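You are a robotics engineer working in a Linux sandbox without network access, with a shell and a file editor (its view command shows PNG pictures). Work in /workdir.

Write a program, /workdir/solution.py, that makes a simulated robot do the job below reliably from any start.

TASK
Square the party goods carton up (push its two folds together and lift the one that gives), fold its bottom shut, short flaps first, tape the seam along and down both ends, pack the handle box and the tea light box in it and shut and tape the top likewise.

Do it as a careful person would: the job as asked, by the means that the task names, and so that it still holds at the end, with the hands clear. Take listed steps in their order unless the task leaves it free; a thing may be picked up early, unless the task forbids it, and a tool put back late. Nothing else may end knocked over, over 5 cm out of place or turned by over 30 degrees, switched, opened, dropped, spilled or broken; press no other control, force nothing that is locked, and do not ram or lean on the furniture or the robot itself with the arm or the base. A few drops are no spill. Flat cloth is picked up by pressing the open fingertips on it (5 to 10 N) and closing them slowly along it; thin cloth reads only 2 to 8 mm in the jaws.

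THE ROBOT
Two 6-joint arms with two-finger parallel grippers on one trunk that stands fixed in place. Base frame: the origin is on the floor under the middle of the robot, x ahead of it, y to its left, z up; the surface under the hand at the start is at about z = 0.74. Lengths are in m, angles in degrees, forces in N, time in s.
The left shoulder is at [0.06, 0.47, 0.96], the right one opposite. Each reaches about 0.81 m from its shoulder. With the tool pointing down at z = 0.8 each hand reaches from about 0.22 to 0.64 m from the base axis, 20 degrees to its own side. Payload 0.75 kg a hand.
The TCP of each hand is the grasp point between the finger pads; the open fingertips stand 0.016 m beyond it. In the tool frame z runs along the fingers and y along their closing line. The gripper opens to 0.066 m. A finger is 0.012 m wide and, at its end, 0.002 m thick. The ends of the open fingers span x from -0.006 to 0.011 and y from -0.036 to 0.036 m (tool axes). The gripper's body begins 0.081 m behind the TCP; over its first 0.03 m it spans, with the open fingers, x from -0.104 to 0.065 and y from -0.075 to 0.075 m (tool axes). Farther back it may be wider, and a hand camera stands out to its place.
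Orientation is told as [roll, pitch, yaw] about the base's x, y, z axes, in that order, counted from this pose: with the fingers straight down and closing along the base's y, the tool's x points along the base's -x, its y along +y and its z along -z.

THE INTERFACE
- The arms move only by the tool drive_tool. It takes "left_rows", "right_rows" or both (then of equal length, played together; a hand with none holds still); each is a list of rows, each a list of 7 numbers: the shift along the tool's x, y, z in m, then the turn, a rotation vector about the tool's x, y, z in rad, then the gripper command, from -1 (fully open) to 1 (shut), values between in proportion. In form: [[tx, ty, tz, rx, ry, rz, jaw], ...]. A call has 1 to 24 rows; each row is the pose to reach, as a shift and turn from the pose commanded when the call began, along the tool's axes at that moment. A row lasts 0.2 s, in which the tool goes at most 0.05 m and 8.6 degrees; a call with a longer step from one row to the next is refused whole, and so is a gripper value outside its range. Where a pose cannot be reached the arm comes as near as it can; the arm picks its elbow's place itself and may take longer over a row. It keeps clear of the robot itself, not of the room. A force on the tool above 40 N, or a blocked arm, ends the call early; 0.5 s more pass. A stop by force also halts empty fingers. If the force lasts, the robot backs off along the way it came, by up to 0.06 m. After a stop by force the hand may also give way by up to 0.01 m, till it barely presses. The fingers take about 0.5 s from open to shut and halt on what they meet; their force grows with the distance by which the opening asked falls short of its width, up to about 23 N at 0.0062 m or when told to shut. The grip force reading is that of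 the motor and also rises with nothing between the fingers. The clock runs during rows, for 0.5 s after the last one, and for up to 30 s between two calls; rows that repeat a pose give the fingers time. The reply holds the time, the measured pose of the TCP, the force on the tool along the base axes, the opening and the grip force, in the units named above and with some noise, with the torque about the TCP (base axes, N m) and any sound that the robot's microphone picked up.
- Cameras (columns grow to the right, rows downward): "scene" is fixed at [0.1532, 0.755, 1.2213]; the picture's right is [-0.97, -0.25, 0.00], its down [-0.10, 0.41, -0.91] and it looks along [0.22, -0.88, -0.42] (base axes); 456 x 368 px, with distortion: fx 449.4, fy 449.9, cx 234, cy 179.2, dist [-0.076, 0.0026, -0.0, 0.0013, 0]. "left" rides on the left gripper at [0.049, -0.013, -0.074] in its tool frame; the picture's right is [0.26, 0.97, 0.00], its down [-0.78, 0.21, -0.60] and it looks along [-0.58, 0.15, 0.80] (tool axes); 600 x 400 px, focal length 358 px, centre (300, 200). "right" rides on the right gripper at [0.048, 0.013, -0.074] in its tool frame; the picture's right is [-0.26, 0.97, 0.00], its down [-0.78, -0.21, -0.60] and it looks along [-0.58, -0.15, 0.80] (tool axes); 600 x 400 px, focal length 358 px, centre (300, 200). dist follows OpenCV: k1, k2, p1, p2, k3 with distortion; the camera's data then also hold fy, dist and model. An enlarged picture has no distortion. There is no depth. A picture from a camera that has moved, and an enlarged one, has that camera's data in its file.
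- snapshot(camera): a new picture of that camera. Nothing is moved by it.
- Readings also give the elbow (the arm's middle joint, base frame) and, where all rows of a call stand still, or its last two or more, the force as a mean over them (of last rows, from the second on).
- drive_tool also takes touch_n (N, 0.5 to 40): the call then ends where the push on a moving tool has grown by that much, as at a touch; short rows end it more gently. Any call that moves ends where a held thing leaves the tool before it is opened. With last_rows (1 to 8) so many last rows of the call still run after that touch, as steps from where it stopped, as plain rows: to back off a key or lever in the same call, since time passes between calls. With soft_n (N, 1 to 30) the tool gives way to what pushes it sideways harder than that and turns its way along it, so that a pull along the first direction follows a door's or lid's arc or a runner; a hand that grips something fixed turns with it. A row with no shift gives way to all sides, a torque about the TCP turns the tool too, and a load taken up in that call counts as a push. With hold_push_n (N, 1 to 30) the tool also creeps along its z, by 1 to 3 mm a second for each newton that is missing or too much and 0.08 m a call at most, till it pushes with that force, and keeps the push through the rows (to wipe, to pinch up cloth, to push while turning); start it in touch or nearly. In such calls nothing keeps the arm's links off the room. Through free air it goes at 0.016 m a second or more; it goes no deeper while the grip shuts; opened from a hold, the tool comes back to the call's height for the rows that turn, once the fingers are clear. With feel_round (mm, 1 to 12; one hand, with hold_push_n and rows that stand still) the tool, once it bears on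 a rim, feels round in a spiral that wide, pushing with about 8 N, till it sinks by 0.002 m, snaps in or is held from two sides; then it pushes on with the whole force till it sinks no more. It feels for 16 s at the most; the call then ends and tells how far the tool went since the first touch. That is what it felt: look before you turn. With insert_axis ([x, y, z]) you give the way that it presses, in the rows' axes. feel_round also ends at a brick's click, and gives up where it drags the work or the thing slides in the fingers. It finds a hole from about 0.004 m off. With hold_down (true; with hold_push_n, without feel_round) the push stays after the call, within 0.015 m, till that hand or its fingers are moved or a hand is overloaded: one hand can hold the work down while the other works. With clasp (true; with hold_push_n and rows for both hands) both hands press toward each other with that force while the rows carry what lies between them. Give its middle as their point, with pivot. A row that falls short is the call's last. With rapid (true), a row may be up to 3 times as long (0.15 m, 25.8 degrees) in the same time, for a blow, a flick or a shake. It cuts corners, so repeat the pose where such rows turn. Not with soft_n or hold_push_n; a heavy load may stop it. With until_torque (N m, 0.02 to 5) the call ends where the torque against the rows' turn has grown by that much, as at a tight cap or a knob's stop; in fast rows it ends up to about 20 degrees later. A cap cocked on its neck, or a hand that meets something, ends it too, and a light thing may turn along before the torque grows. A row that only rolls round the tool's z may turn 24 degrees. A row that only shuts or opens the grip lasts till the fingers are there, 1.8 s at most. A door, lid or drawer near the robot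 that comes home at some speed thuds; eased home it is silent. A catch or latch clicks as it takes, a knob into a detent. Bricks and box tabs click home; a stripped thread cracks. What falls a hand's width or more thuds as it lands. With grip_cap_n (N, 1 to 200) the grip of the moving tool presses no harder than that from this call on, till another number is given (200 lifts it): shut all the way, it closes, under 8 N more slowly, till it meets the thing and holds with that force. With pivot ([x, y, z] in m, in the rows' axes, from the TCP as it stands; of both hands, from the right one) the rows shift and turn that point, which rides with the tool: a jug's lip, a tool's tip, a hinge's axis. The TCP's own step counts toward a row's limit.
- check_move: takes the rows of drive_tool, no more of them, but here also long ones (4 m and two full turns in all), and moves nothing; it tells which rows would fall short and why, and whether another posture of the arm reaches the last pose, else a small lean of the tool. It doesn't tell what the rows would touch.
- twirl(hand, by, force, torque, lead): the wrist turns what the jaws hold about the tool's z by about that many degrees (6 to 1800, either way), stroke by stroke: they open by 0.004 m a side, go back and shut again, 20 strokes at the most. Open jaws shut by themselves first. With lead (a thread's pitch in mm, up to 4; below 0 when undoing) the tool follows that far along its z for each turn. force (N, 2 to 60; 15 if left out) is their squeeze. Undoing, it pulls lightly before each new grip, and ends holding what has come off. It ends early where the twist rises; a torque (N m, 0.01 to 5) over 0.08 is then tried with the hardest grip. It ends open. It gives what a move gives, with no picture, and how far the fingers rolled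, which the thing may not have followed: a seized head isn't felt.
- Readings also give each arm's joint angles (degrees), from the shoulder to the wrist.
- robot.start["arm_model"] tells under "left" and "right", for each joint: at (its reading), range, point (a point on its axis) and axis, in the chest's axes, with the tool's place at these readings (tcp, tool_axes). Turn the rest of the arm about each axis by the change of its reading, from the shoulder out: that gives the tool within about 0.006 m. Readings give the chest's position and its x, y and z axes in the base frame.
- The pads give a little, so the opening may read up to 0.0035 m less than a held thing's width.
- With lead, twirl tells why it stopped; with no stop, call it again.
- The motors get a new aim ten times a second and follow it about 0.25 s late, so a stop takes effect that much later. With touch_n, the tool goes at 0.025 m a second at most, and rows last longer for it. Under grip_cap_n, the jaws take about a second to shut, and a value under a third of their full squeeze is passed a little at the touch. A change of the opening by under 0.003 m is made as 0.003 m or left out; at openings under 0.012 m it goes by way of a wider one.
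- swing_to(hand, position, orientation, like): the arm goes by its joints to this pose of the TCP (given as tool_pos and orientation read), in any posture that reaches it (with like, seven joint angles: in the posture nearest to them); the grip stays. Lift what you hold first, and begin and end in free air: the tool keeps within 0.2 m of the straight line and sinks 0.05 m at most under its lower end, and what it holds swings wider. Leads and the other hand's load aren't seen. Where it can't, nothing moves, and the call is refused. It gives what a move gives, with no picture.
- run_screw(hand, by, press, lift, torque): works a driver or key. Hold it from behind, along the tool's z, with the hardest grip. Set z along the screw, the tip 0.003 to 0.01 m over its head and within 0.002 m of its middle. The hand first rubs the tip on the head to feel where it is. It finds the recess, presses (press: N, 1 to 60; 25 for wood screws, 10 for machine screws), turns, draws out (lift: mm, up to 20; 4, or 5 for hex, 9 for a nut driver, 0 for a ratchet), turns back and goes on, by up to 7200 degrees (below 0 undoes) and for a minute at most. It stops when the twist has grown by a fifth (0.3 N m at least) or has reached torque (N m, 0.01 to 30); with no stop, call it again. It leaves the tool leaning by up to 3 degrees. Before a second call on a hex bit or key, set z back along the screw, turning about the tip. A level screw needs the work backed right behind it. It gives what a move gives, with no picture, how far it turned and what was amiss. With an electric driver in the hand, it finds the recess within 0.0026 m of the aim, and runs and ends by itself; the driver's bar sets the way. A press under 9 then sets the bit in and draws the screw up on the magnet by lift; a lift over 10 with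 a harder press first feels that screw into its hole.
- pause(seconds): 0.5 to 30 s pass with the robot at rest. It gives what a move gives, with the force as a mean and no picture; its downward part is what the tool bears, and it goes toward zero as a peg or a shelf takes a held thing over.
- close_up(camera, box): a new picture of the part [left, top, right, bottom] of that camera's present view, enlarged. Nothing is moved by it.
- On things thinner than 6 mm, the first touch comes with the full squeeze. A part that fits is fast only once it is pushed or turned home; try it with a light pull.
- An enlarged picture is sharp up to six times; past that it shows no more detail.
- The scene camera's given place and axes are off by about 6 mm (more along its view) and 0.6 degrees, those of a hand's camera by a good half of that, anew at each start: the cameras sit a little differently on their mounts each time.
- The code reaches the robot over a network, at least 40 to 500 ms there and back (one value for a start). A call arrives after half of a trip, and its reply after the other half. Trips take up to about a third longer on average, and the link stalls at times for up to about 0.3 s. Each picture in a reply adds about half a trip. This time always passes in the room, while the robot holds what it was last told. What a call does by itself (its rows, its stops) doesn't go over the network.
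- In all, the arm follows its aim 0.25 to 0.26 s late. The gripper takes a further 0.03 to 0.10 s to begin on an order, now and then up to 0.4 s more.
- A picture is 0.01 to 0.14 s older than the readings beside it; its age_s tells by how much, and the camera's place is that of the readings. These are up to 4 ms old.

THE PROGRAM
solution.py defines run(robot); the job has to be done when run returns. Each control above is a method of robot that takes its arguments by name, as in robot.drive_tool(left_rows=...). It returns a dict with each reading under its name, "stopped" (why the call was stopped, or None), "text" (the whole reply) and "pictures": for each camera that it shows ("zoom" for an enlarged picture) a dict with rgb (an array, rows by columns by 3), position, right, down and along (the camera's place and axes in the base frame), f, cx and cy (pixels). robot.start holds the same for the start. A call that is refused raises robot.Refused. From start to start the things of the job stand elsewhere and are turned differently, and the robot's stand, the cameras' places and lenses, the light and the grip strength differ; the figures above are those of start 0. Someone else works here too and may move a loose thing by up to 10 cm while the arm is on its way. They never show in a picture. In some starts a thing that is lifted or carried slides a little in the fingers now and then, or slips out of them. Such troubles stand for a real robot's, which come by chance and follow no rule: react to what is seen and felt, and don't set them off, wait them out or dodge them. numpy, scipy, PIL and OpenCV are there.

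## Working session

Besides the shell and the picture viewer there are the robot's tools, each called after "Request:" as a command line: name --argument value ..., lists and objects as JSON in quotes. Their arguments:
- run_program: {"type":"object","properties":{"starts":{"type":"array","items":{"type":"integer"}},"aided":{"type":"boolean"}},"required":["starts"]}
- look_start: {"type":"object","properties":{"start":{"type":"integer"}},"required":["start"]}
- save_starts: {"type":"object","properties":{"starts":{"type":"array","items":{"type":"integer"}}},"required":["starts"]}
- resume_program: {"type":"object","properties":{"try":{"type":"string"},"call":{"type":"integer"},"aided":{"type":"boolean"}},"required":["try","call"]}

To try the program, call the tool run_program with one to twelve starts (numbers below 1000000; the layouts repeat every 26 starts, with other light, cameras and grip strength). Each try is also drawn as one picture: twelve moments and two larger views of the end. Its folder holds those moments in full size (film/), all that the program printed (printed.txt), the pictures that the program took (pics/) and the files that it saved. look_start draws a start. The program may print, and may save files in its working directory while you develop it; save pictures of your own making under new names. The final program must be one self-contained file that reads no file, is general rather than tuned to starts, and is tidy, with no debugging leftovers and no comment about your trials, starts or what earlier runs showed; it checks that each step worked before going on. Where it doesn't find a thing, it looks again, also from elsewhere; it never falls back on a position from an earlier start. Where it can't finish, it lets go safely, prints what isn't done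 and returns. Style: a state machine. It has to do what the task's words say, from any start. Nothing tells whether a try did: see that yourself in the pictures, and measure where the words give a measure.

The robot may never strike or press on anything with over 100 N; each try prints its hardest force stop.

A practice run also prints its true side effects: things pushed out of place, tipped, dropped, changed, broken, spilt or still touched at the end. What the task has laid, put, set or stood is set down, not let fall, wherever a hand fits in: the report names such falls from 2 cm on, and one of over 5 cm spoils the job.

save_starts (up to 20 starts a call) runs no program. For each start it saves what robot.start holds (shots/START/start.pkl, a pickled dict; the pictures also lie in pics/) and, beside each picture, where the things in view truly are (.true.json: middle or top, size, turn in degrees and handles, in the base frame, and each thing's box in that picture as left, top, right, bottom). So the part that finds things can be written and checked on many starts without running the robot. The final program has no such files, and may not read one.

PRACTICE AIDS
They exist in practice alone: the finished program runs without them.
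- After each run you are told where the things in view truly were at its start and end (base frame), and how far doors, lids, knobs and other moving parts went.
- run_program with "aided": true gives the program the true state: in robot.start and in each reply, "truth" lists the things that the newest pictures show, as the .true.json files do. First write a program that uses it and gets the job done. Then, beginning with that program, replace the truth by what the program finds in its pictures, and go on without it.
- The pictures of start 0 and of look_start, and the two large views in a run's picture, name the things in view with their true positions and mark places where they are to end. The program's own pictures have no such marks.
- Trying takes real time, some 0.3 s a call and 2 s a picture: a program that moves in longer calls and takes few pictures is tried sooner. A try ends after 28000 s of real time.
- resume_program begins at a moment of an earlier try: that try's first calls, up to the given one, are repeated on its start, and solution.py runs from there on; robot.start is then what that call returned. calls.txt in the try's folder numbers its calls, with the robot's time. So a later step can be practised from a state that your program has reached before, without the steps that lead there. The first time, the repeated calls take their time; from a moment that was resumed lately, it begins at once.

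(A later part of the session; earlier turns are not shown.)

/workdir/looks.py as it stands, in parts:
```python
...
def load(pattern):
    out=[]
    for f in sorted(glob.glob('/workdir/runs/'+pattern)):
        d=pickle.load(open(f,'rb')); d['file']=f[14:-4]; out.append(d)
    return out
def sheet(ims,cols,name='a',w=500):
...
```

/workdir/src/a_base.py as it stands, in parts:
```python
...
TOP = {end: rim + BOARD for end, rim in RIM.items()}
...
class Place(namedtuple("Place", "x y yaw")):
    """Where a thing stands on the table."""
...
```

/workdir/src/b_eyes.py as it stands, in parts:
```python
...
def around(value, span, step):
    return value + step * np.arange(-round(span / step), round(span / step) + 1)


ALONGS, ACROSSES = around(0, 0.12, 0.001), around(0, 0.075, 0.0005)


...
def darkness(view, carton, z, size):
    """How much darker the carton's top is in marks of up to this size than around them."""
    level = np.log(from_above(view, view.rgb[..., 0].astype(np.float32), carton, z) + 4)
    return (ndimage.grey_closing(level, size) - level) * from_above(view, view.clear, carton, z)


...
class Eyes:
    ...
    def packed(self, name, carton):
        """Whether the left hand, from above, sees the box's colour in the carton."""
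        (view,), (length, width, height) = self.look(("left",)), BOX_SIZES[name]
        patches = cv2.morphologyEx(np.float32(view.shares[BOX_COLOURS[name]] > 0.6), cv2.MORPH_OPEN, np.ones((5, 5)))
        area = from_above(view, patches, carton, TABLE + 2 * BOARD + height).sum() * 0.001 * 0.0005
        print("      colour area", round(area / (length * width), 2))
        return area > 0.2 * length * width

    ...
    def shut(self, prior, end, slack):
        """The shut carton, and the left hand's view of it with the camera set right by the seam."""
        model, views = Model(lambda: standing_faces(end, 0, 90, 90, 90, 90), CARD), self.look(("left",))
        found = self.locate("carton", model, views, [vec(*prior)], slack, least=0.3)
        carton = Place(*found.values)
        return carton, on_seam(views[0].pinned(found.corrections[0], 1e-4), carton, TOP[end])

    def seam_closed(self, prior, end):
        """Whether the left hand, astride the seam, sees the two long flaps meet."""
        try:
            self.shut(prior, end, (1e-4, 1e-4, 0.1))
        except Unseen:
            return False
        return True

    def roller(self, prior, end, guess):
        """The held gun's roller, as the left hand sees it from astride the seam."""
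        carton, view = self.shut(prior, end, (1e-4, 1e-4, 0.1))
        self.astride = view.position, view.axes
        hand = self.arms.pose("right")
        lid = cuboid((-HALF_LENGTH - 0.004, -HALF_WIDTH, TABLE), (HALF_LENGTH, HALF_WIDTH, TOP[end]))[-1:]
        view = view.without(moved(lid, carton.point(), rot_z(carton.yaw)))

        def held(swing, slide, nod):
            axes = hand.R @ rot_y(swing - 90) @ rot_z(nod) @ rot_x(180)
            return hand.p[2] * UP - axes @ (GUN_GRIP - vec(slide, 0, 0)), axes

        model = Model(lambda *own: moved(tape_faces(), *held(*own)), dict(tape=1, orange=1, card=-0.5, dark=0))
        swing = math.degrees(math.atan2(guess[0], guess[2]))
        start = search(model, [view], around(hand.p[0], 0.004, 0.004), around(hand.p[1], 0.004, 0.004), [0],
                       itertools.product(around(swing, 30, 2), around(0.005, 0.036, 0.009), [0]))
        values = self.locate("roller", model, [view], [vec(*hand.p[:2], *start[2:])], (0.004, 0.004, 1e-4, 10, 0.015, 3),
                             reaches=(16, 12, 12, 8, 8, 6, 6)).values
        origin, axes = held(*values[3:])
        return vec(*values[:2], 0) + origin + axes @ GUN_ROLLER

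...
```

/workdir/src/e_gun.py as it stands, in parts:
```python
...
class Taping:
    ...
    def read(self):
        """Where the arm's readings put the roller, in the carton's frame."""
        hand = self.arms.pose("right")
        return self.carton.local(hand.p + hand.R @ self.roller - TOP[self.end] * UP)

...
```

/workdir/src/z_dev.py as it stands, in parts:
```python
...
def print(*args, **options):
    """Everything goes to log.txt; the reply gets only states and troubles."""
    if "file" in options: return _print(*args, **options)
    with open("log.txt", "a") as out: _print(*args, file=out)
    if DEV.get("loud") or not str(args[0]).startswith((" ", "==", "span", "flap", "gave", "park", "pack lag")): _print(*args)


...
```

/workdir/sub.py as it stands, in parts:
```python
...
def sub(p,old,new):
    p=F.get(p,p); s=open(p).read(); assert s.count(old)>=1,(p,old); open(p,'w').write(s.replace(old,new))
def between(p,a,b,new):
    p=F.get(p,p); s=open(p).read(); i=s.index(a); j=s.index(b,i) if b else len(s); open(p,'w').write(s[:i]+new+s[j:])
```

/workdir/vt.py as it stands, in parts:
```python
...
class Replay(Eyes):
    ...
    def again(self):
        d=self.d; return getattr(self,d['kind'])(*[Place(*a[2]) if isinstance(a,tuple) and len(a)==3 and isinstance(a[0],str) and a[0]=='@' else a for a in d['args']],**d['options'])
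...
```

Request:
resume_program --try "126_start33" --call 171 --aided true

```text
start 33: the program ran to its end; ended at 299 s after 16 calls; force stops 0; side effects: parcel back bottom is still touched; picture: runs/127_start33/film.png
truly, at the start (base frame, m): party goods carton middle [0.387, -0.025, 0.742], turned -90.0 degrees; handle box middle [0.359, 0.245, 0.759], turned -70.0 degrees; party goods carton inside top [0.332, -0.025, 0.828], turned -90.0 degrees; tea light box middle [0.573, 0.256, 0.758], turned 177.0 degrees; party goods carton left wall middle [0.387, 0.01, 0.749], turned to 2.0 degrees (shut 90.0, open 0.0); party goods carton front bottom flap middle [0.283, -0.025, 0.742], turned to 0.0 degrees (shut 90.0, open 0.0); party goods carton left bottom flap middle [0.287, 0.011, 0.749], turned to 0.0 degrees (shut 90.0, open 0.0); party goods carton back wall middle [0.386, -0.195, 0.752], turned to 178.0 degrees (shut 90.0, open 0.0); party goods carton back bottom flap middle [0.282, -0.194, 0.752], turned to 0.0 degrees (shut 90.0, open 0.0); party goods carton front top flap middle [0.491, -0.026, 0.742], turned to 0.0 degrees (shut 90.0, open 0.0); party goods carton left top flap middle [0.487, 0.009, 0.749], turned to 0.0 degrees (shut 90.0, open 0.0); party goods carton back top flap middle [0.49, -0.196, 0.752], turned to 0.0 degrees (shut 90.0, open 0.0); carton leaflet middle [0.753, -0.084, 0.873], turned -92.0 degrees
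truly, at the end (base frame, m): party goods carton middle [0.338, -0.26, 0.886], turned -9.0 degrees; handle box middle [0.367, 0.287, 0.759], turned 4.0 degrees; party goods carton inside top [0.351, -0.175, 0.941], turned -9.0 degrees; tea light box middle [0.548, 0.287, 0.758], turned -177.0 degrees; party goods carton left bottom flap middle [0.276, -0.165, 0.942], turned to 90.2 degrees (shut 90.0, open 0.0); party goods carton back bottom flap middle [0.364, -0.132, 0.947], turned to 90.3 degrees (shut 90.0, open 0.0); party goods carton left wall middle [0.234, -0.157, 0.886], turned to 87.7 degrees (shut 90.0, open 0.0); party goods carton front bottom flap middle [0.343, -0.226, 0.972], turned to 53.3 degrees (shut 90.0, open 0.0); party goods carton back wall middle [0.371, -0.09, 0.886], turned to 92.3 degrees (shut 90.0, open 0.0); party goods carton right bottom flap middle [0.432, -0.185, 0.942], turned to 90.5 degrees (shut 90.0, open 0.0); party goods carton left top flap middle [0.234, -0.156, 0.786], turned to -0.0 degrees (shut 90.0, open 0.0); party goods carton back top flap middle [0.371, -0.086, 0.783], turned to -3.5 degrees (shut 90.0, open 0.0); party goods carton right wall middle [0.475, -0.193, 0.886], turned to 87.7 degrees (shut 90.0, open 0.0); party goods carton front top flap middle [0.339, -0.253, 0.782], turned to 9.0 degrees (shut 90.0, open 0.0); party goods carton right top flap middle [0.475, -0.193, 0.786], turned to 0.0 degrees (shut 90.0, open 0.0)
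truly, parts that move: party goods carton left wall turns from 90 (shut) to 0 (open) degrees: 2 at the start, 2 to 129.2 on the way, 87.7 at the end; party goods carton front bottom flap turns from 90 (shut) to 0 (open) degrees: 0 at the start, -5.6 to 90.3 on the way, 53.3 at the end; party goods carton left bottom flap turns from 90 (shut) to 0 (open) degrees: 0 at the start, -2.7 to 160.8 on the way, 90.2 at the end; party goods carton back wall turns from 90 (shut) to 0 (open) degrees: 178 at the start, 50.8 to 178 on the way, 92.3 at the end; party goods carton back bottom flap turns from 90 (shut) to 0 (open) degrees: 0 at the start, -5.5 to 90.3 on the way, 90.3 at the end; party goods carton front top flap turns from 90 (shut) to 0 (open) degrees: 0 at the start, -4.2 to 9.7 on the way, 9 at the end; party goods carton left top flap turns from 90 (shut) to 0 (open) degrees: 0 at the start, 0 to 0 on the way, -0 at the end; party goods carton back top flap turns from 90 (shut) to 0 (open) degrees: 0 at the start, -8.6 to 6.3 on the way, -3.5 at the end
== [172] bottom fold_long_flaps t=272
   [186] standing (356 -179 170.7)err(2 -4 -0.3) skew -2 short [85. 88.] long [52. 70.] | bbf=90 btf=-4 fbf=53 ftf=9 lbf=90 lw=88 rbf=90 sup 0.76 0.81
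      seam 3 -2.1 0.12
   [187] seam_closed True sup 0.50
== [187] bottom take_gun t=298
END bottom take_gun ['tape the bottom', 'pack the handle box', 'pack the tea light box', 'fold the top shut', 'tape the top', 'put the tape gun back']
```

```bash
cd /workdir && cat looks.py | head -60; cat vt.py | head -80; ls runs/127_start33
```

```text
import glob,pickle,sys,numpy as np
from PIL import Image, ImageDraw
def load(pattern):
    out=[]
    for f in sorted(glob.glob('/workdir/runs/'+pattern)):
        d=pickle.load(open(f,'rb')); d['file']=f[14:-4]; out.append(d)
    return out
def sheet(ims,cols,name='a',w=500):
    ims=[(Image.fromarray(np.ascontiguousarray(i).astype(np.uint8)).convert('RGB'),t) for i,t in ims]
    ims=[(i.resize((w,int(i.height*w/i.width)),Image.LANCZOS),t) for i,t in ims]
    h=max(i.height for i,_ in ims)
    W=Image.new('RGB',(w*cols,h*((len(ims)+cols-1)//cols)))
    for k,(i,t) in enumerate(ims):
        ImageDraw.Draw(i).text((3,3),t,fill=(255,255,0)); W.paste(i,((k%cols)*w,(k//cols)*h))
    W.save('/workdir/view/%s.png'%name)
import sys,time; sys.path.insert(0,'/workdir')
from looks import *
exec(open('/workdir/src/a_base.py').read()+open('/workdir/src/b_eyes.py').read())
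np.set_printoptions(precision=3,suppress=True,linewidth=200)
def views_of(d,cams=('left','right','scene')):
    return [View(d['pictures'][c], vec(*d['hands'][c][0]) if c!='scene' else None) for c in cams if c in d['pictures']]
PAL=dict(mat=(0,160,0),card=(200,160,110),tape=(255,200,0),orange=(255,80,0),purple=(170,0,255),blue=(0,90,255),light=(255,255,255),dark=(40,40,40))
def classes(v): return sum(s[...,None]*np.array(PAL[k]) for k,s in v.shares.items())
def overlay(v,model,values,corr,crop=True):
    faces=placed(model,values); edges=edge_spots(faces,np.ptp(faces[:, 0], axis=0).max()/60)
    keep,n,off,sharp=find_outline(v,v.evidence(model.colours),faces,edges,corr,6)
    px=v.project(spots(faces,edges[0][keep],edges[1][keep]),corr)
    im=cv2.resize(np.clip((v.rgb/255)**0.7*255,0,255).astype(np.uint8),None,fx=3,fy=3,interpolation=cv2.INTER_CUBIC)
    for p,o,s in zip(px,off,sharp):
        cv2.circle(im,tuple(int(x) for x in p*3+1.5),2,(0,255,255) if s and abs(o)<2.5 else (255,0,0) if abs(o)>=2.5 else (255,255,255),-1)
    if crop and len(px):
        c=(px.min(0)+px.max(0))/2*3; h=max(np.ptp(px,axis=0).max()*3*0.6,90)
        im=cv2.getRectSubPix(im,(int(2*h),int(1.6*h)),tuple(float(x) for x in c))
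    return im
def true_standing(d,near):
    t=d['truth']
    if 'carton' not in d['fresh'] or 'carton back wall' not in d['fresh']: return None
    c=(vec(*t['carton']['centre'])+vec(*t['carton back wall']['centre']))/2
    return vec(c[0],c[1],near+wrap(t['carton']['yaw']-near,180))
class Replay(Eyes):
    def __init__(self,d):
        class A:
            def pose(s,h): return Pose(*d['hands'][h])
            def width(s,h): return d['hands'][h][2]
            def call(s,tool,camera): return dict(pictures=d['pictures'])
        Eyes.__init__(self,A()); self.d=d; self.last=[]
        if 'mounts' in d: self.mounts=copy.deepcopy(d['mounts'])
        self.astride=d.get('astride')
    def look(self,cameras=('left','right','scene')): self.V=Eyes.look(self,[c for c in cameras if c in self.d['pictures']]); return self.V
    def locate(self,name,model,views,starts,slack=(0.03,0.03,12),least=0,**k):
        F=[fit(model,views,s,vec(*slack),**k) for s in starts]; i=int(np.argmax([f.support for f in F])); self.all=F
        self.last.append((model,views,starts[i],F[i])); return F[i]
    def again(self):
        d=self.d; return getattr(self,d['kind'])(*[Place(*a[2]) if isinstance(a,tuple) and len(a)==3 and isinstance(a[0],str) and a[0]=='@' else a for a in d['args']],**d['options'])
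    def info(self,i=-1):
        m,V,s,f=self.last[i]
        return 'sup %.2f %s spr %s rot %s sw %s ds %s'%(f.support,[int(x) for x in f.edges],(f.spread[:3]*(1e3,1e3,1)).round(1),np.degrees(np.linalg.norm(f.corrections[:,:3],axis=1)).round(1),f.corrections[:,6].round(1),((f.values-s)[:3]*(1e3,1e3,1)).round(0))
    def pics(self,i=-1):
        m,V,s,f=self.last[i]; return [(overlay(v,m,f.values,c),self.d['file']) for v,c in zip(V,f.corrections)]
def err(p,t,period=360): return '%5.1f %5.1f %5.1f'%((p[0]-t[0])*1e3,(p[1]-t[1])*1e3,wrap(p[2]-t[2],period))
def true_gun(d):
    if 'blue tape gun' not in d['truth']: return (0,0,0)
    g=d['truth']['blue tape gun']; return (*Place(*g["handles"][0][:2], g["yaw"]).point(0.13, 0.0265)[:2], g["yaw"])
def true_of(d,n,add=0): t=d['truth'][n]; return (*t['centre'][:2],t['yaw']+add)
def true_roller(d):
    g = d['truth']["blue tape gun"]; hand = Pose(*d['hands']['right'])
    h = vec(*g["handles"][0]); dd = unit(vec(*g["centre"]) - h)
    y = -unit(hand.R[:, 1] - dd * (hand.R[:, 1] @ dd)); a = math.degrees(math.atan2(0.017, 0.0935))
    return h + 0.235 * (dd * cosd(a) - y * sind(a)) - 0.0335 * (y * cosd(a) + dd * sind(a))
at_172_fold_long_flaps.pkl
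at_187_take_gun.pkl
calls.txt
film
film.png
log.txt
look_186_standing.pkl
look_187_seam_closed.pkl
pics
printed.txt
solution.py
trace.txt
```

```bash
cd /workdir && for f in runs/1[01][0-9]_*/log.txt runs/12*/log.txt; do grep -B1 "\] roller (" $f | grep seam | awk -v f=$f '{printf "%s ", $4} END {if (NR) print f}'; done | head -80
```

```text
0.48 0.47 runs/104_start14/log.txt
0.48 0.48 runs/109_start19/log.txt
0.47 0.46 0.08 runs/113_start0/log.txt
0.47 0.48 0.46 0.47 0.44 0.46 runs/113_start14/log.txt
0.48 0.48 0.48 0.48 runs/113_start19/log.txt
0.40 0.36 0.40 0.49 0.49 0.50 0.49 runs/118_start1/log.txt
0.18 0.19 0.19 runs/118_start13/log.txt
0.12 0.11 0.12 0.19 0.16 runs/118_start2/log.txt
0.09 0.10 0.10 runs/118_start21/log.txt
0.40 0.41 0.38 0.08 0.12 0.08 0.11 0.13 0.14 runs/118_start22/log.txt
0.48 0.48 0.49 0.48 0.43 0.43 0.42 0.42 0.46 0.48 runs/118_start7/log.txt
0.48 0.48 runs/119_start7/log.txt
0.48 0.47 0.39 0.44 runs/120_start7/log.txt
0.48 0.50 0.42 0.41 0.46 0.46 0.43 0.42 runs/126_start26/log.txt
0.48 0.46 0.47 runs/126_start33/log.txt
0.12 0.12 runs/126_start39/log.txt
0.47 0.48 0.43 0.44 0.42 runs/126_start48/log.txt
```

```bash
cd /workdir && cat > /tmp/q.py <<'E'
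exec(open('/workdir/vt.py').read())
ims=[]
for p in ['127_start33/look_187*','126_start33/look_240*','118_start13/look_*_roller.pkl','118_start2/look_*_roller.pkl','118_start21/look_*_roller.pkl','126_start39/look_*_roller.pkl']:
    d=load(p)[0]; ims.append((d['pictures']['left']['rgb'],d['file']))
for p in ['127_start33/look_186*']:
    d=load(p)[0]; ims+= [(d['pictures'][c]['rgb'],d['file']) for c in d['pictures']]
sheet(ims,3,w=520)
E
python3 /tmp/q.py
```

```text
(no output)
```

View /workdir/view/a.png

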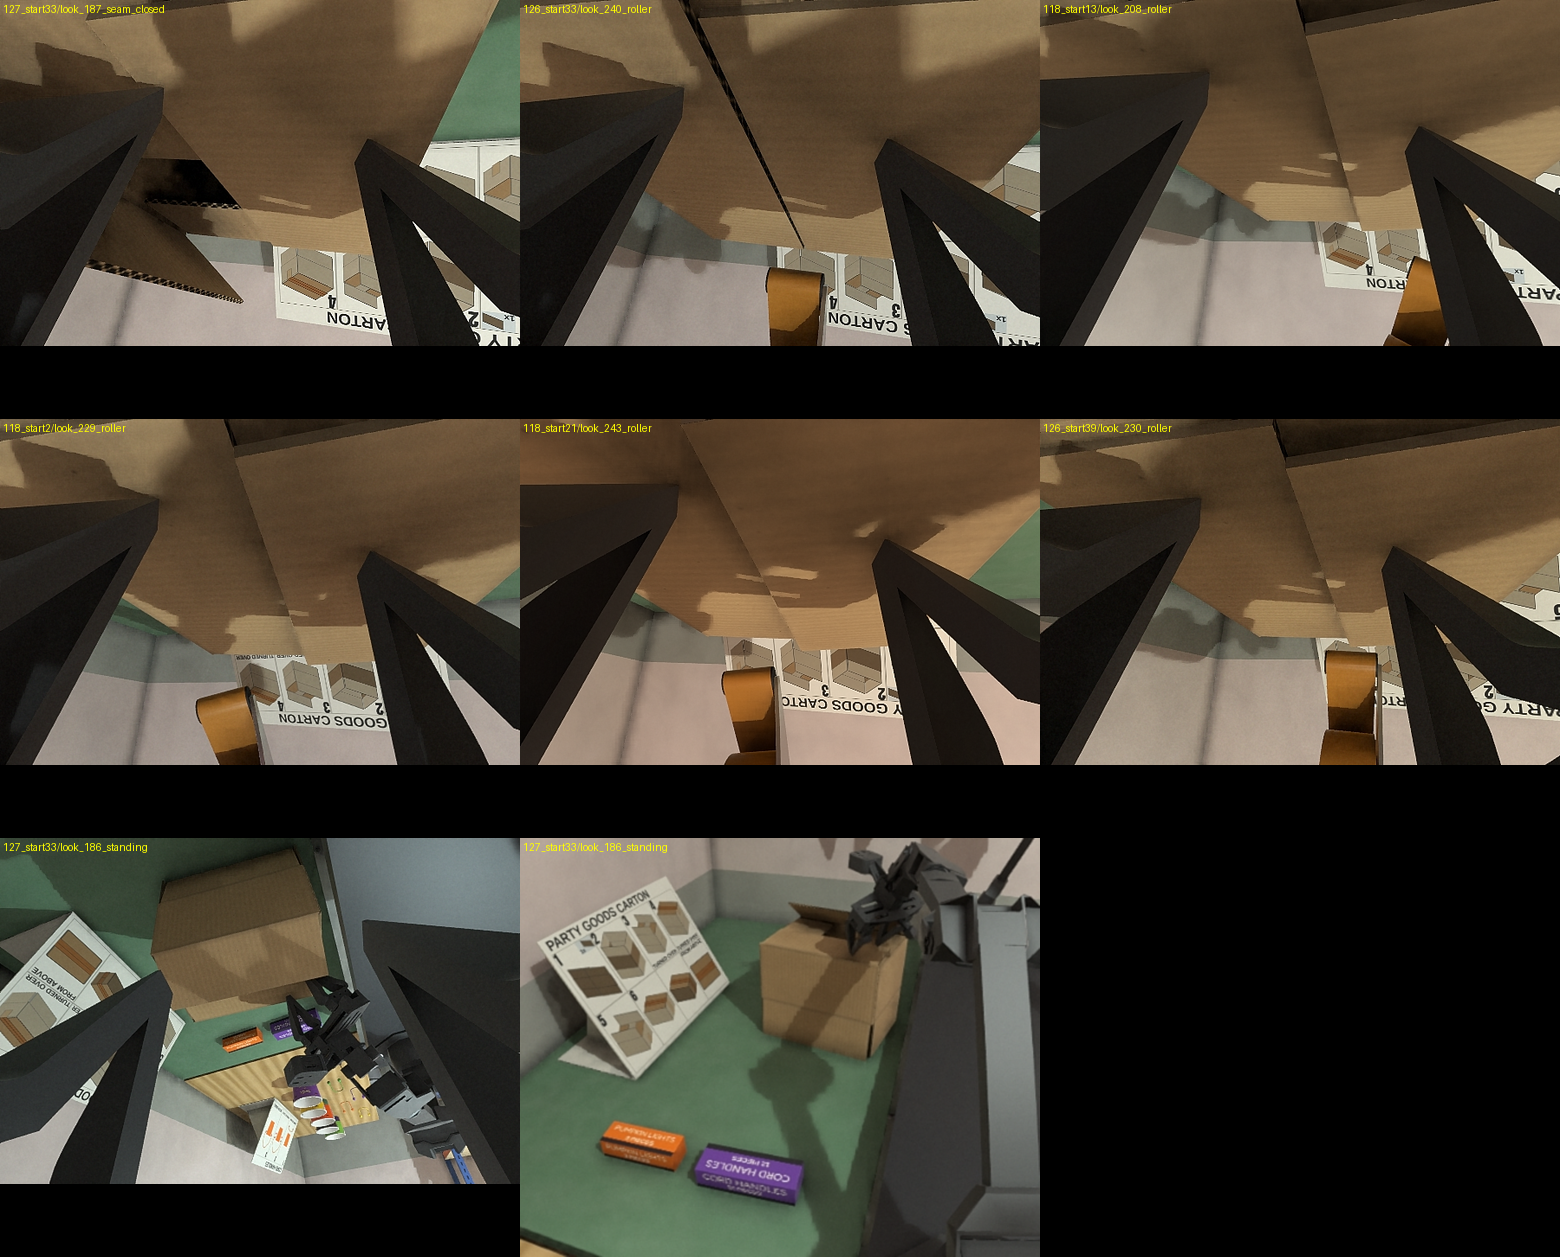

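```bash
cd /workdir && grep -h -A1 "fold_long_flaps t=" runs/1[12][0-9]_*/log.txt | grep standing | sed 's/err([^)]*)//; s/skew.*long/long/' | awk '{$1="";$2="";print}' | cut -c1-150
```

```text
  (380 -136 163.2) long [92. 93.] | bbf=90 btf=-3 fbf=88 ftf=6 lbf=92 lw=88 rbf=91 sup 0.91 0.80
  (347 -210 167.3) long [44. 26.] | bbf=24 fbf=43 lbf=93 lw=88 rbf=90 sup 0.80 0.87
  (350 -205 167.3) long [50. 34.] | bbf=24 fbf=43 lbf=93 lw=88 sup 0.67 0.79
  (352 -211 166.4) long [43. 30.] | bbf=24 fbf=43 lbf=93 lw=88 sup 0.74 0.80
  (369 -133 168.2) long [51. 48.] | bbf=47 fbf=47 lbf=93 lw=90 rbf=93 sup 0.65 0.86
  (404 -94 164.5) long [95. 89.] | btf=90 fbf=90 ftf=90 lbf=90 ltf=91 lw=88 rtf=93 sup 0.98 0.92
  (364 -140 167.2) long [92. 94.] | bbf=90 btf=-2 fbf=88 ftf=10 lbf=91 lw=88 rbf=93 sup 0.88 0.82
  (379 -95 168.5) long [97. 89.] | bbf=90 btf=90 fbf=90 ftf=88 lbf=90 ltf=90 lw=88 rtf=91 sup 0.98 0.93
  (359 -206 163.8) long [44. 5.] | bbf=5 fbf=44 lbf=92 lw=88 rbf=95 sup 0.76 0.63
  (357 -206 163.7) long [44. 5.] | bbf=5 fbf=44 lbf=92 lw=88 sup 0.73 0.70
  (356 -205 163.8) long [44. 6.] | bbf=5 fbf=44 lbf=92 lw=88 sup 0.75 0.70
  (337 -213 186.9) long [51. 47.] | bbf=7 fbf=46 ftf=2 lbf=91 lw=88 rbf=94 sup 0.78 0.79
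  (350 -217 187.5) long [29. 8.] | bbf=6 fbf=46 lbf=91 lw=88 rbf=94 sup 0.88 0.87
  (355 -275 187.3) long [45. 12.] | bbf=6 fbf=45 ftf=2 lbf=91 lw=88 rbf=91 sup 0.81 0.85
  (357 -274 187.6) long [45. 54.] | bbf=6 fbf=45 lbf=91 lw=88 rbf=91 sup 0.80 0.80
  (356 -120 166.5) long [93. 93.] | bbf=90 btf=-7 fbf=89 ftf=9 lbf=91 lw=88 rbf=91 sup 0.85 0.78
  (377 -123 164.4) long [89. 96.] | bbf=90 btf=2 fbf=90 lbf=92 lw=88 rbf=92 sup 0.89 0.83
  (376 -131 165.4) long [91. 96.] | bbf=86 fbf=90 lbf=94 lw=88 rbf=91 sup 0.90 0.85
  (376 -103 163.3) long [91. 95.] | bbf=85 btf=-3 fbf=90 ftf=4 lbf=94 lw=88 rbf=91 sup 0.87 0.82
  (362 -165 170.0) long [91. 94.] | bbf=84 fbf=90 lbf=93 lw=88 rbf=91 sup 0.93 0.87
  (353 -166 168.0) long [93. 94.] | bbf=90 btf=-9 fbf=90 ftf=10 lbf=93 lw=89 rbf=92 sup 0.82 0.78
  (353 -149 167.9) long [92. 92.] | bbf=90 btf=-5 fbf=90 ftf=7 lbf=90 lw=88 rbf=91 sup 0.90 0.87
  (357 -149 167.8) long [91. 87.] | bbf=90 btf=-4 fbf=90 ftf=5 lbf=90 lw=88 rbf=91 sup 0.96 0.83
  (372 -138 160.3) long [92. 95.] | bbf=90 btf=-4 fbf=89 ftf=6 lbf=91 lw=88 rbf=90 sup 0.94 0.83
  (367 -129 161.1) long [88. 90.] | bbf=90 fbf=90 ftf=3 lbf=91 lw=88 rbf=90 sup 0.89 0.86
  (395 -100 164.7) long [96. 89.] | bbf=90 btf=90 ftf=90 ltf=90 lw=88 rtf=91 sup 0.96 0.90
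  (391 -92 163.8) long [87. 87.] | btf=90 ftf=90 ltf=90 lw=88 rtf=91 sup 0.96 0.93
  (387 -87 163.0) long [87. 87.] | btf=90 ftf=90 ltf=90 lw=88 rtf=91 sup 0.97 0.94
  (356 -178 170.1) long [52. 69.] | bbf=90 btf=-5 fbf=53 ftf=10 lbf=90 lw=88 rbf=90 sup 0.76 0.79
  (350 -138 169.9) long [92. 94.] | bbf=90 btf=-6 fbf=90 ftf=7 lbf=90 lw=88 rbf=90 sup 0.90 0.79
  (391 -112 165.8) long [95. 93.] | btf=90 ftf=90 ltf=90 lw=88 rtf=90 sup 0.95 0.86
  (386 -104 165.5) long [89. 90.] | btf=90 ftf=90 ltf=90 lw=88 rtf=90 sup 0.94 0.87
  (375 -131 164.3) long [91. 95.] | bbf=86 fbf=90 ftf=3 lbf=96 lw=88 rbf=92 sup 0.94 0.86
  (363 -159 166.8) long [61. 53.] | bbf=90 btf=-6 fbf=90 ftf=7 lbf=93 lw=88 rbf=92 sup 0.74 0.79
  (353 -146 161.8) long [79. 53.] | bbf=90 btf=-4 fbf=90 ftf=6 lbf=93 lw=88 rbf=92 sup 0.85 0.86
  (340 -143 155.6) long [96. 92.] | bbf=90 btf=-7 fbf=90 ftf=8 lbf=93 lw=88 rbf=92 sup 0.60 0.55
  (349 -146 156.1) long [99. 89.] | bbf=90 btf=-4 fbf=90 ftf=5 lbf=93 lw=88 rbf=92 sup 0.63 0.58
  (345 -140 157.0) long [98. 90.] | bbf=90 fbf=90 ftf=2 lbf=93 lw=88 rbf=92 sup 0.79 0.70
  (356 -179 170.7) long [52. 70.] | bbf=90 btf=-4 fbf=53 ftf=9 lbf=90 lw=88 rbf=90 sup 0.76 0.81
```

```bash
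cd /workdir && cat > /tmp/q.py <<'E'
exec(open('/workdir/vt.py').read())
import io,contextlib as cl
L=load('127_start33/look_187*')+load('1[12][0-9]_*/look_*_roller.pkl')
for d in L:
    r=Replay(d); a=d['args']; prior=Place(*a[0][2]); end=a[1]
    try:
        with cl.redirect_stdout(io.StringIO()): carton,view=r.shut(prior,end,(1e-4,1e-4,0.1))
    except Unseen: print(d['file'],'unseen'); continue
    dark=darkness(view,carton,TOP[end],(81,161))
    out=[]
    for th in (0.5,0.8,1.1):
        m=ndimage.binary_opening(dark>th,np.ones((9,17)))
        m=m[np.ix_(np.abs(ALONGS)<0.06,np.abs(ACROSSES)<0.06)]
        out.append(m.sum()*0.5)
    print(d['file'],end,out,'%.2f'%r.last[-1][3].support)
E
python3 /tmp/q.py
```

```text
127_start33/look_187_seam_closed bottom [np.float64(2588.0), np.float64(2233.5), np.float64(2032.0)] 0.50
113_start0/look_209_roller bottom [np.float64(0.0), np.float64(0.0), np.float64(0.0)] 0.59
113_start0/look_212_roller bottom [np.float64(0.0), np.float64(0.0), np.float64(0.0)] 0.59
113_start0/look_335_roller bottom [np.float64(0.0), np.float64(0.0), np.float64(0.0)] 0.49
113_start0/look_338_roller bottom [np.float64(0.0), np.float64(0.0), np.float64(0.0)] 0.48
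113_start0/look_343_roller bottom [np.float64(0.0), np.float64(0.0), np.float64(0.0)] 0.46
113_start0/look_348_roller bottom [np.float64(0.0), np.float64(0.0), np.float64(0.0)] 0.52
113_start0/look_353_roller bottom [np.float64(0.0), np.float64(0.0), np.float64(0.0)] 0.48
113_start14/look_221_roller bottom [np.float64(0.0), np.float64(0.0), np.float64(0.0)] 0.81
113_start14/look_224_roller bottom [np.float64(0.0), np.float64(0.0), np.float64(0.0)] 0.64
113_start14/look_491_roller top [np.float64(0.0), np.float64(0.0), np.float64(0.0)] 0.75
113_start14/look_494_roller top [np.float64(0.0), np.float64(0.0), np.float64(0.0)] 0.72
113_start14/look_497_roller top [np.float64(0.0), np.float64(0.0), np.float64(0.0)] 0.80
113_start14/look_500_roller top [np.float64(0.0), np.float64(0.0), np.float64(0.0)] 0.73
113_start19/look_153_roller bottom [np.float64(0.0), np.float64(0.0), np.float64(0.0)] 0.69
113_start19/look_156_roller bottom [np.float64(0.0), np.float64(0.0), np.float64(0.0)] 0.62
113_start19/look_455_roller top [np.float64(0.0), np.float64(0.0), np.float64(0.0)] 0.49
113_start19/look_458_roller top [np.float64(0.0), np.float64(0.0), np.float64(0.0)] 0.39
118_start1/look_218_roller bottom [np.float64(0.0), np.float64(0.0), np.float64(0.0)] 0.61
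118_start1/look_221_roller bottom [np.float64(344.5), np.float64(72.5), np.float64(19.5)] 0.06
118_start1/look_224_roller bottom [np.float64(0.0), np.float64(0.0), np.float64(0.0)] 0.11
118_start1/look_227_roller bottom [np.float64(0.0), np.float64(0.0), np.float64(0.0)] 0.64
118_start1/look_400_roller bottom [np.float64(0.0), np.float64(0.0), np.float64(0.0)] 0.65
118_start1/look_403_roller bottom [np.float64(0.0), np.float64(0.0), np.float64(0.0)] 0.60
118_start1/look_406_roller bottom [np.float64(0.0), np.float64(0.0), np.float64(0.0)] 0.68
118_start1/look_409_roller bottom [np.float64(0.0), np.float64(0.0), np.float64(0.0)] 0.70
118_start13/look_208_roller bottom [np.float64(0.0), np.float64(0.0), np.float64(0.0)] 0.63
118_start13/look_211_roller bottom [np.float64(0.0), np.float64(0.0), np.float64(0.0)] 0.64
118_start13/look_214_roller bottom [np.float64(0.0), np.float64(0.0), np.float64(0.0)] 0.61
118_start2/look_229_roller bottom [np.float64(0.0), np.float64(0.0), np.float64(0.0)] 0.69
118_start2/look_232_roller bottom [np.float64(0.0), np.float64(0.0), np.float64(0.0)] 0.66
118_start2/look_235_roller bottom [np.float64(0.0), np.float64(0.0), np.float64(0.0)] 0.69
118_start2/look_238_roller bottom [np.float64(0.0), np.float64(0.0), np.float64(0.0)] 0.70
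118_start2/look_402_roller bottom [np.float64(0.0), np.float64(0.0), np.float64(0.0)] 0.68
118_start2/look_405_roller bottom [np.float64(0.0), np.float64(0.0), np.float64(0.0)] 0.73
118_start21/look_243_roller bottom [np.float64(0.0), np.float64(0.0), np.float64(0.0)] 0.56
118_start21/look_246_roller bottom [np.float64(0.0), np.float64(0.0), np.float64(0.0)] 0.37
118_start21/look_249_roller bottom [np.float64(0.0), np.float64(0.0), np.float64(0.0)] 0.31
118_start21/look_252_roller bottom [np.float64(0.0), np.float64(0.0), np.float64(0.0)] 0.36
118_start21/look_333_roller unseen
118_start21/look_336_roller unseen
118_start21/look_339_roller unseen
118_start21/look_342_roller unseen
118_start21/look_345_roller unseen
118_start21/look_348_roller unseen
118_start22/look_238_roller bottom [np.float64(0.0), np.float64(0.0), np.float64(0.0)] 0.54
118_start22/look_241_roller bottom [np.float64(0.0), np.float64(0.0), np.float64(0.0)] 0.55
118_start22/look_244_roller bottom [np.float64(13.5), np.float64(0.0), np.float64(0.0)] 0.50
118_start22/look_382_roller unseen
118_start22/look_385_roller unseen
118_start22/look_388_roller unseen
118_start22/look_391_roller unseen
118_start22/look_394_roller unseen
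118_start22/look_397_roller unseen
118_start22/look_402_roller unseen
118_start22/look_405_roller unseen
118_start22/look_408_roller unseen
118_start22/look_411_roller unseen
118_start22/look_414_roller unseen
118_start22/look_417_roller unseen
118_start22/look_422_roller unseen
118_start22/look_425_roller unseen
118_start22/look_428_roller unseen
118_start22/look_431_roller unseen
118_start22/look_434_roller unseen
118_start22/look_437_roller bottom [np.float64(3756.5), np.float64(3532.0), np.float64(3346.0)] 0.51
118_start22/look_442_roller unseen
118_start22/look_445_roller bottom [np.float64(3766.5), np.float64(3491.5), np.float64(3286.0)] 0.53
118_start22/look_448_roller unseen
118_start22/look_451_roller unseen
118_start22/look_454_roller bottom [np.float64(3547.5), np.float64(3315.5), np.float64(2467.0)] 0.52
118_start22/look_457_roller bottom [np.float64(3503.0), np.float64(3292.0), np.float64(3106.5)] 0.51
118_start7/look_187_roller bottom [np.float64(0.0), np.float64(0.0), np.float64(0.0)] 0.75
118_start7/look_190_roller bottom [np.float64(0.0), np.float64(0.0), np.float64(0.0)] 0.67
118_start7/look_369_roller bottom [np.float64(0.0), np.float64(0.0), np.float64(0.0)] 0.54
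118_start7/look_372_roller bottom [np.float64(0.0), np.float64(0.0), np.float64(0.0)] 0.69
118_start7/look_375_roller bottom [np.float64(0.0), np.float64(0.0), np.float64(0.0)] 0.67
118_start7/look_378_roller bottom [np.float64(0.0), np.float64(0.0), np.float64(0.0)] 0.67
118_start7/look_515_roller bottom [np.float64(0.0), np.float64(0.0), np.float64(0.0)] 0.55
118_start7/look_518_roller bottom [np.float64(0.0), np.float64(0.0), np.float64(0.0)] 0.67
118_start7/look_674_roller bottom [np.float64(0.0), np.float64(0.0), np.float64(0.0)] 0.56
118_start7/look_677_roller bottom [np.float64(0.0), np.float64(0.0), np.float64(0.0)] 0.60
119_start7/look_188_roller bottom [np.float64(0.0), np.float64(0.0), np.float64(0.0)] 0.75
119_start7/look_191_roller bottom [np.float64(0.0), np.float64(0.0), np.float64(0.0)] 0.71
120_start7/look_187_roller bottom [np.float64(0.0), np.float64(0.0), np.float64(0.0)] 0.71
120_start7/look_189_roller bottom [np.float64(0.0), np.float64(0.0), np.float64(0.0)] 0.75
120_start7/look_291_roller bottom [np.float64(0.0), np.float64(0.0), np.float64(0.0)] 0.58
120_start7/look_293_roller bottom [np.float64(0.0), np.float64(0.0), np.float64(0.0)] 0.60
126_start26/look_239_roller bottom [np.float64(0.0), np.float64(0.0), np.float64(0.0)] 0.54
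126_start26/look_241_roller bottom [np.float64(0.0), np.float64(0.0), np.float64(0.0)] 0.57
126_start26/look_326_roller bottom [np.float64(0.0), np.float64(0.0), np.float64(0.0)] 0.60
126_start26/look_328_roller bottom [np.float64(0.0), np.float64(0.0), np.float64(0.0)] 0.55
126_start26/look_700_roller top [np.float64(0.0), np.float64(0.0), np.float64(0.0)] 0.43
126_start26/look_702_roller top [np.float64(0.0), np.float64(0.0), np.float64(0.0)] 0.40
126_start26/look_788_roller top [np.float64(0.0), np.float64(0.0), np.float64(0.0)] 0.46
126_start26/look_876_roller top [np.float64(0.0), np.float64(0.0), np.float64(0.0)] 0.50
126_start33/look_240_roller bottom [np.float64(0.0), np.float64(0.0), np.float64(0.0)] 0.61
126_start33/look_590_roller top [np.float64(0.0), np.float64(0.0), np.float64(0.0)] 0.55
126_start33/look_682_roller top [np.float64(0.0), np.float64(0.0), np.float64(0.0)] 0.64
126_start39/look_230_roller bottom [np.float64(0.0), np.float64(0.0), np.float64(0.0)] 0.48
126_start39/look_232_roller bottom [np.float64(0.0), np.float64(0.0), np.float64(0.0)] 0.52
126_start48/look_259_roller bottom [np.float64(0.0), np.float64(0.0), np.float64(0.0)] 0.50
126_start48/look_261_roller bottom [np.float64(0.0), np.float64(0.0), np.float64(0.0)] 0.43
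126_start48/look_359_roller bottom [np.float64(0.0), np.float64(0.0), np.float64(0.0)] 0.36
126_start48/look_443_roller bottom [np.float64(0.0), np.float64(0.0), np.float64(0.0)] 0.43
126_start48/look_445_roller bottom [np.float64(0.0), np.float64(0.0), np.float64(0.0)] 0.41
```

```bash
cd /workdir && python3 - <<'E'
from sub import *
between('b','    def seam_closed(self, prior, end):','    def roller(self, prior, end, guess):','''    def seam_closed(self, prior, end):
        """Whether the left hand, astride the seam, sees the long flaps cover the dark gap between the short ones."""
        try:
            carton, view = self.shut(prior, end, (1e-4, 1e-4, 0.1))
        except Unseen:
            return False
        gap = ndimage.binary_opening(darkness(view, carton, TOP[end], (81, 161)) > 0.7, np.ones((9, 17)))
        return gap[np.ix_(np.abs(ALONGS) < 0.06, np.abs(ACROSSES) < 0.06)].sum() * CELL_AREA < 0.0006

''')
sub('b','ALONGS, ACROSSES = around(0, 0.12, 0.001), around(0, 0.075, 0.0005)','ALONGS, ACROSSES = around(0, 0.12, 0.001), around(0, 0.075, 0.0005)\nCELL_AREA = 0.001 * 0.0005')
sub('b','.sum() * 0.001 * 0.0005','.sum() * CELL_AREA')
sub('b','slack, least=0.3)','slack, least=0.25)')
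E
cat sub.py; sed -n '/def seam_closed/,/def roller(/p' src/b_eyes.py
python3 - <<'E'
exec(open('/workdir/vt.py').read())
print(Replay(load('127_start33/look_187*')[0]).again())
E
python3 build.py "resume=('126_start47',80)" "until='break_short_flaps'" troubles=3 loud=1
```

```text
import os; os.chdir('/workdir')
F=dict(a='src/a_base.py',b='src/b_eyes.py',c='src/c_hands.py',d='src/d_boxes.py',e='src/e_gun.py',f='src/f_job.py',z='src/z_dev.py')
def sub(p,old,new):
    p=F.get(p,p); s=open(p).read(); assert s.count(old)>=1,(p,old); open(p,'w').write(s.replace(old,new))
def between(p,a,b,new):
    p=F.get(p,p); s=open(p).read(); i=s.index(a); j=s.index(b,i) if b else len(s); open(p,'w').write(s[:i]+new+s[j:])
    def seam_closed(self, prior, end):
        """Whether the left hand, astride the seam, sees the long flaps cover the dark gap between the short ones."""
        try:
            carton, view = self.shut(prior, end, (1e-4, 1e-4, 0.1))
        except Unseen:
            return False
        gap = ndimage.binary_opening(darkness(view, carton, TOP[end], (81, 161)) > 0.7, np.ones((9, 17)))
        return gap[np.ix_(np.abs(ALONGS) < 0.06, np.abs(ACROSSES) < 0.06)].sum() * CELL_AREA < 0.0006

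    def roller(self, prior, end, guess):
      seam 3 -2.1 0.12
False
```

Request:
resume_program --try "126_start47" --call 80 --aided true

```text
start 47: the program ran to its end; ended at 258 s after 59 calls; force stops 4, the hardest at 41 N; side effects: none; picture: runs/128_start47/film.png
truly, at the start (base frame, m): handle box middle [0.527, 0.256, 0.759], turned -52.0 degrees; party goods carton inside top [0.37, -0.091, 0.828], turned -70.0 degrees; tea light box middle [0.654, 0.102, 0.758], turned 23.0 degrees; cord end middle [0.341, 0.573, 0.746], turned 0.0 degrees; cord end middle [0.387, 0.573, 0.746], turned 180.0 degrees; small bucket middle [0.56, 0.644, 0.794], turned -102.0 degrees; party goods carton left bottom flap middle [0.315, -0.074, 0.749], turned to 0.0 degrees (shut 90.0, open 0.0); party goods carton front bottom flap middle [0.324, -0.108, 0.742], turned to 0.0 degrees (shut 90.0, open 0.0); small bucket middle [0.575, 0.812, 0.794], turned -76.0 degrees; party goods carton left wall middle [0.409, -0.039, 0.749], turned to 2.0 degrees (shut 90.0, open 0.0); party goods carton back bottom flap middle [0.383, -0.267, 0.752], turned to 0.0 degrees (shut 90.0, open 0.0); party goods carton back wall middle [0.48, -0.231, 0.752], turned to 178.0 degrees (shut 90.0, open 0.0); small bucket middle [0.565, 0.98, 0.794], turned -86.0 degrees; party goods carton left top flap middle [0.502, -0.004, 0.749], turned to 0.0 degrees (shut 90.0, open 0.0); party goods carton front top flap middle [0.518, -0.035, 0.742], turned to 0.0 degrees (shut 90.0, open 0.0)
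truly, at the end (base frame, m): party goods carton middle [0.402, -0.071, 0.742], turned -84.0 degrees; handle box middle [0.368, 0.235, 0.759], turned -3.0 degrees; party goods carton inside top [0.348, -0.076, 0.828], turned -84.0 degrees; tea light box middle [0.547, 0.224, 0.758], turned -3.0 degrees; party goods carton left wall middle [0.398, -0.036, 0.749], turned to 2.0 degrees (shut 90.0, open 0.0); party goods carton right wall middle [0.424, -0.275, 0.745], turned to 2.0 degrees (shut 90.0, open 0.0); party goods carton left bottom flap middle [0.299, -0.046, 0.749], turned to -0.1 degrees (shut 90.0, open 0.0); party goods carton back wall middle [0.42, -0.239, 0.752], turned to 178.0 degrees (shut 90.0, open 0.0); party goods carton left top flap middle [0.497, -0.025, 0.749], turned to 0.0 degrees (shut 90.0, open 0.0); party goods carton front bottom flap middle [0.299, -0.082, 0.742], turned to 0.2 degrees (shut 90.0, open 0.0); party goods carton back bottom flap middle [0.317, -0.251, 0.751], turned to 0.4 degrees (shut 90.0, open 0.0); party goods carton front top flap middle [0.505, -0.059, 0.742], turned to 0.0 degrees (shut 90.0, open 0.0); party goods carton back top flap middle [0.523, -0.228, 0.752], turned to 0.0 degrees (shut 90.0, open 0.0); blue tape gun middle [0.548, -0.601, 0.769], turned 24.0 degrees; carton leaflet middle [0.78, -0.219, 0.873], turned -91.0 degrees
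truly, parts that move: party goods carton left bottom flap turns from 90 (shut) to 0 (open) degrees: 0 at the start, -0.1 to 0 on the way, -0.1 at the end; party goods carton front bottom flap turns from 90 (shut) to 0 (open) degrees: 0 at the start, 0 to 0.2 on the way, 0.2 at the end; party goods carton left wall turns from 90 (shut) to 0 (open) degrees: 2 at the start, 2 to 2 on the way, 2 at the end; party goods carton back bottom flap turns from 90 (shut) to 0 (open) degrees: 0 at the start, 0 to 0.4 on the way, 0.4 at the end; party goods carton back wall turns from 90 (shut) to 0 (open) degrees: 178 at the start, 178 to 178 on the way, 178 at the end; party goods carton left top flap turns from 90 (shut) to 0 (open) degrees: 0 at the start, 0 to 0 on the way, 0 at the end; party goods carton front top flap turns from 90 (shut) to 0 (open) degrees: 0 at the start, 0 to 0 on the way, 0 at the end; party goods carton back top flap turns from 90 (shut) to 0 (open) degrees: 0 at the start, 0 to 0 on the way, 0 at the end
ed its limit at 41 N (the readings are from after the stop)
== [84] bottom recover t=154
   left [0.3754 0.0709 0.7637] [44.7, 37.6, 0.0, 100.4, 44.6, 26.0, 12.0] [1.1, -0.7, 0.5] 0.0
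   right [ 0.4231 -0.3964  0.7584] [-3.8, 32.2, 0.0, 114.3, 41.3, 47.8, -41.9] [2.1, -0.4, -1.5] 0.02
== [90] bottom place_blank t=167
   [94] lying (383 -72 96.0)err(-19 -1 0.0) open -1 lw=2 sup 0.96
== [94] bottom square_up t=169
   !! ('stopped in row 4 (left hand): the force on the tool passed its limit at 40 N (the readings are from after the stop)',) [('square_up', 1858), ('raise_fold', 1011), ('drive', 310)]
square_up: stopped in row 4 (left hand): the force on the tool passed its limit at 40 N (the readings are from after the stop)
== [101] bottom recover t=186
   left [0.3696 0.0697 0.7621] [45.4, 37.4, 0.0, 101.1, 45.0, 25.4, 13.4] [3.8, -3.8, 0.2] 0.0
   right [ 0.4188 -0.3937  0.7573] [-3.2, 31.7, 0.0, 115.6, 41.6, 46.4, -42.1] [-0.4, -1.3, 3.9] 0.0155
== [107] bottom place_blank t=200
   [111] lying (383 -72 96.1)err(-19 -1 0.1) open -1  sup 0.95
== [111] bottom square_up t=202
   !! ('stopped in row 4 (left hand): the force on the tool passed its limit at 40 N (the readings are from after the stop)',) [('square_up', 1858), ('raise_fold', 1011), ('drive', 310)]
square_up: stopped in row 4 (left hand): the force on the tool passed its limit at 40 N (the readings are from after the stop)
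== [120] bottom recover t=222
   left [0.3731 0.067  0.7628] [45.3, 37.8, 0.0, 99.9, 43.7, 26.0, 15.4] [1.2, -2.3, -0.7] 0.0
   right [ 0.4223 -0.3978  0.7594] [-3.8, 31.7, 0.0, 114.8, 41.0, 47.1, -41.8] [-1.9, 0.2, 2.3] 0.0241
== [126] bottom place_blank t=236
   [130] lying (383 -72 96.1)err(-19 -1 0.1) open -1  sup 0.95
== [130] bottom square_up t=238
   !! ('stopped in row 4 (left hand): the force on the tool passed its limit at 40 N (the readings are from after the stop)',) [('square_up', 1858), ('raise_fold', 1011), ('drive', 310)]
square_up: stopped in row 4 (left hand): the force on the tool passed its limit at 40 N (the readings are from after the stop)
== [139] bottom recover t=258
   left [0.3693 0.0707 0.7625] [45.2, 37.2, 0.0, 101.4, 45.9, 25.5, 12.2] [2.8, -2.4, 0.7] 0.0
   right [ 0.4209 -0.3953  0.7584] [-3.4, 31.7, 0.0, 115.2, 41.3, 46.6, -41.9] [-3.5, -0.2, 1.7] 0.0196
END bottom recover ['square the carton up', 'fold the bottom shut', 'tape the bottom', 'pack the handle box', 'pack the tea light box', 'fold the top shut', 'tape the top', 'put the tape gun back']
```

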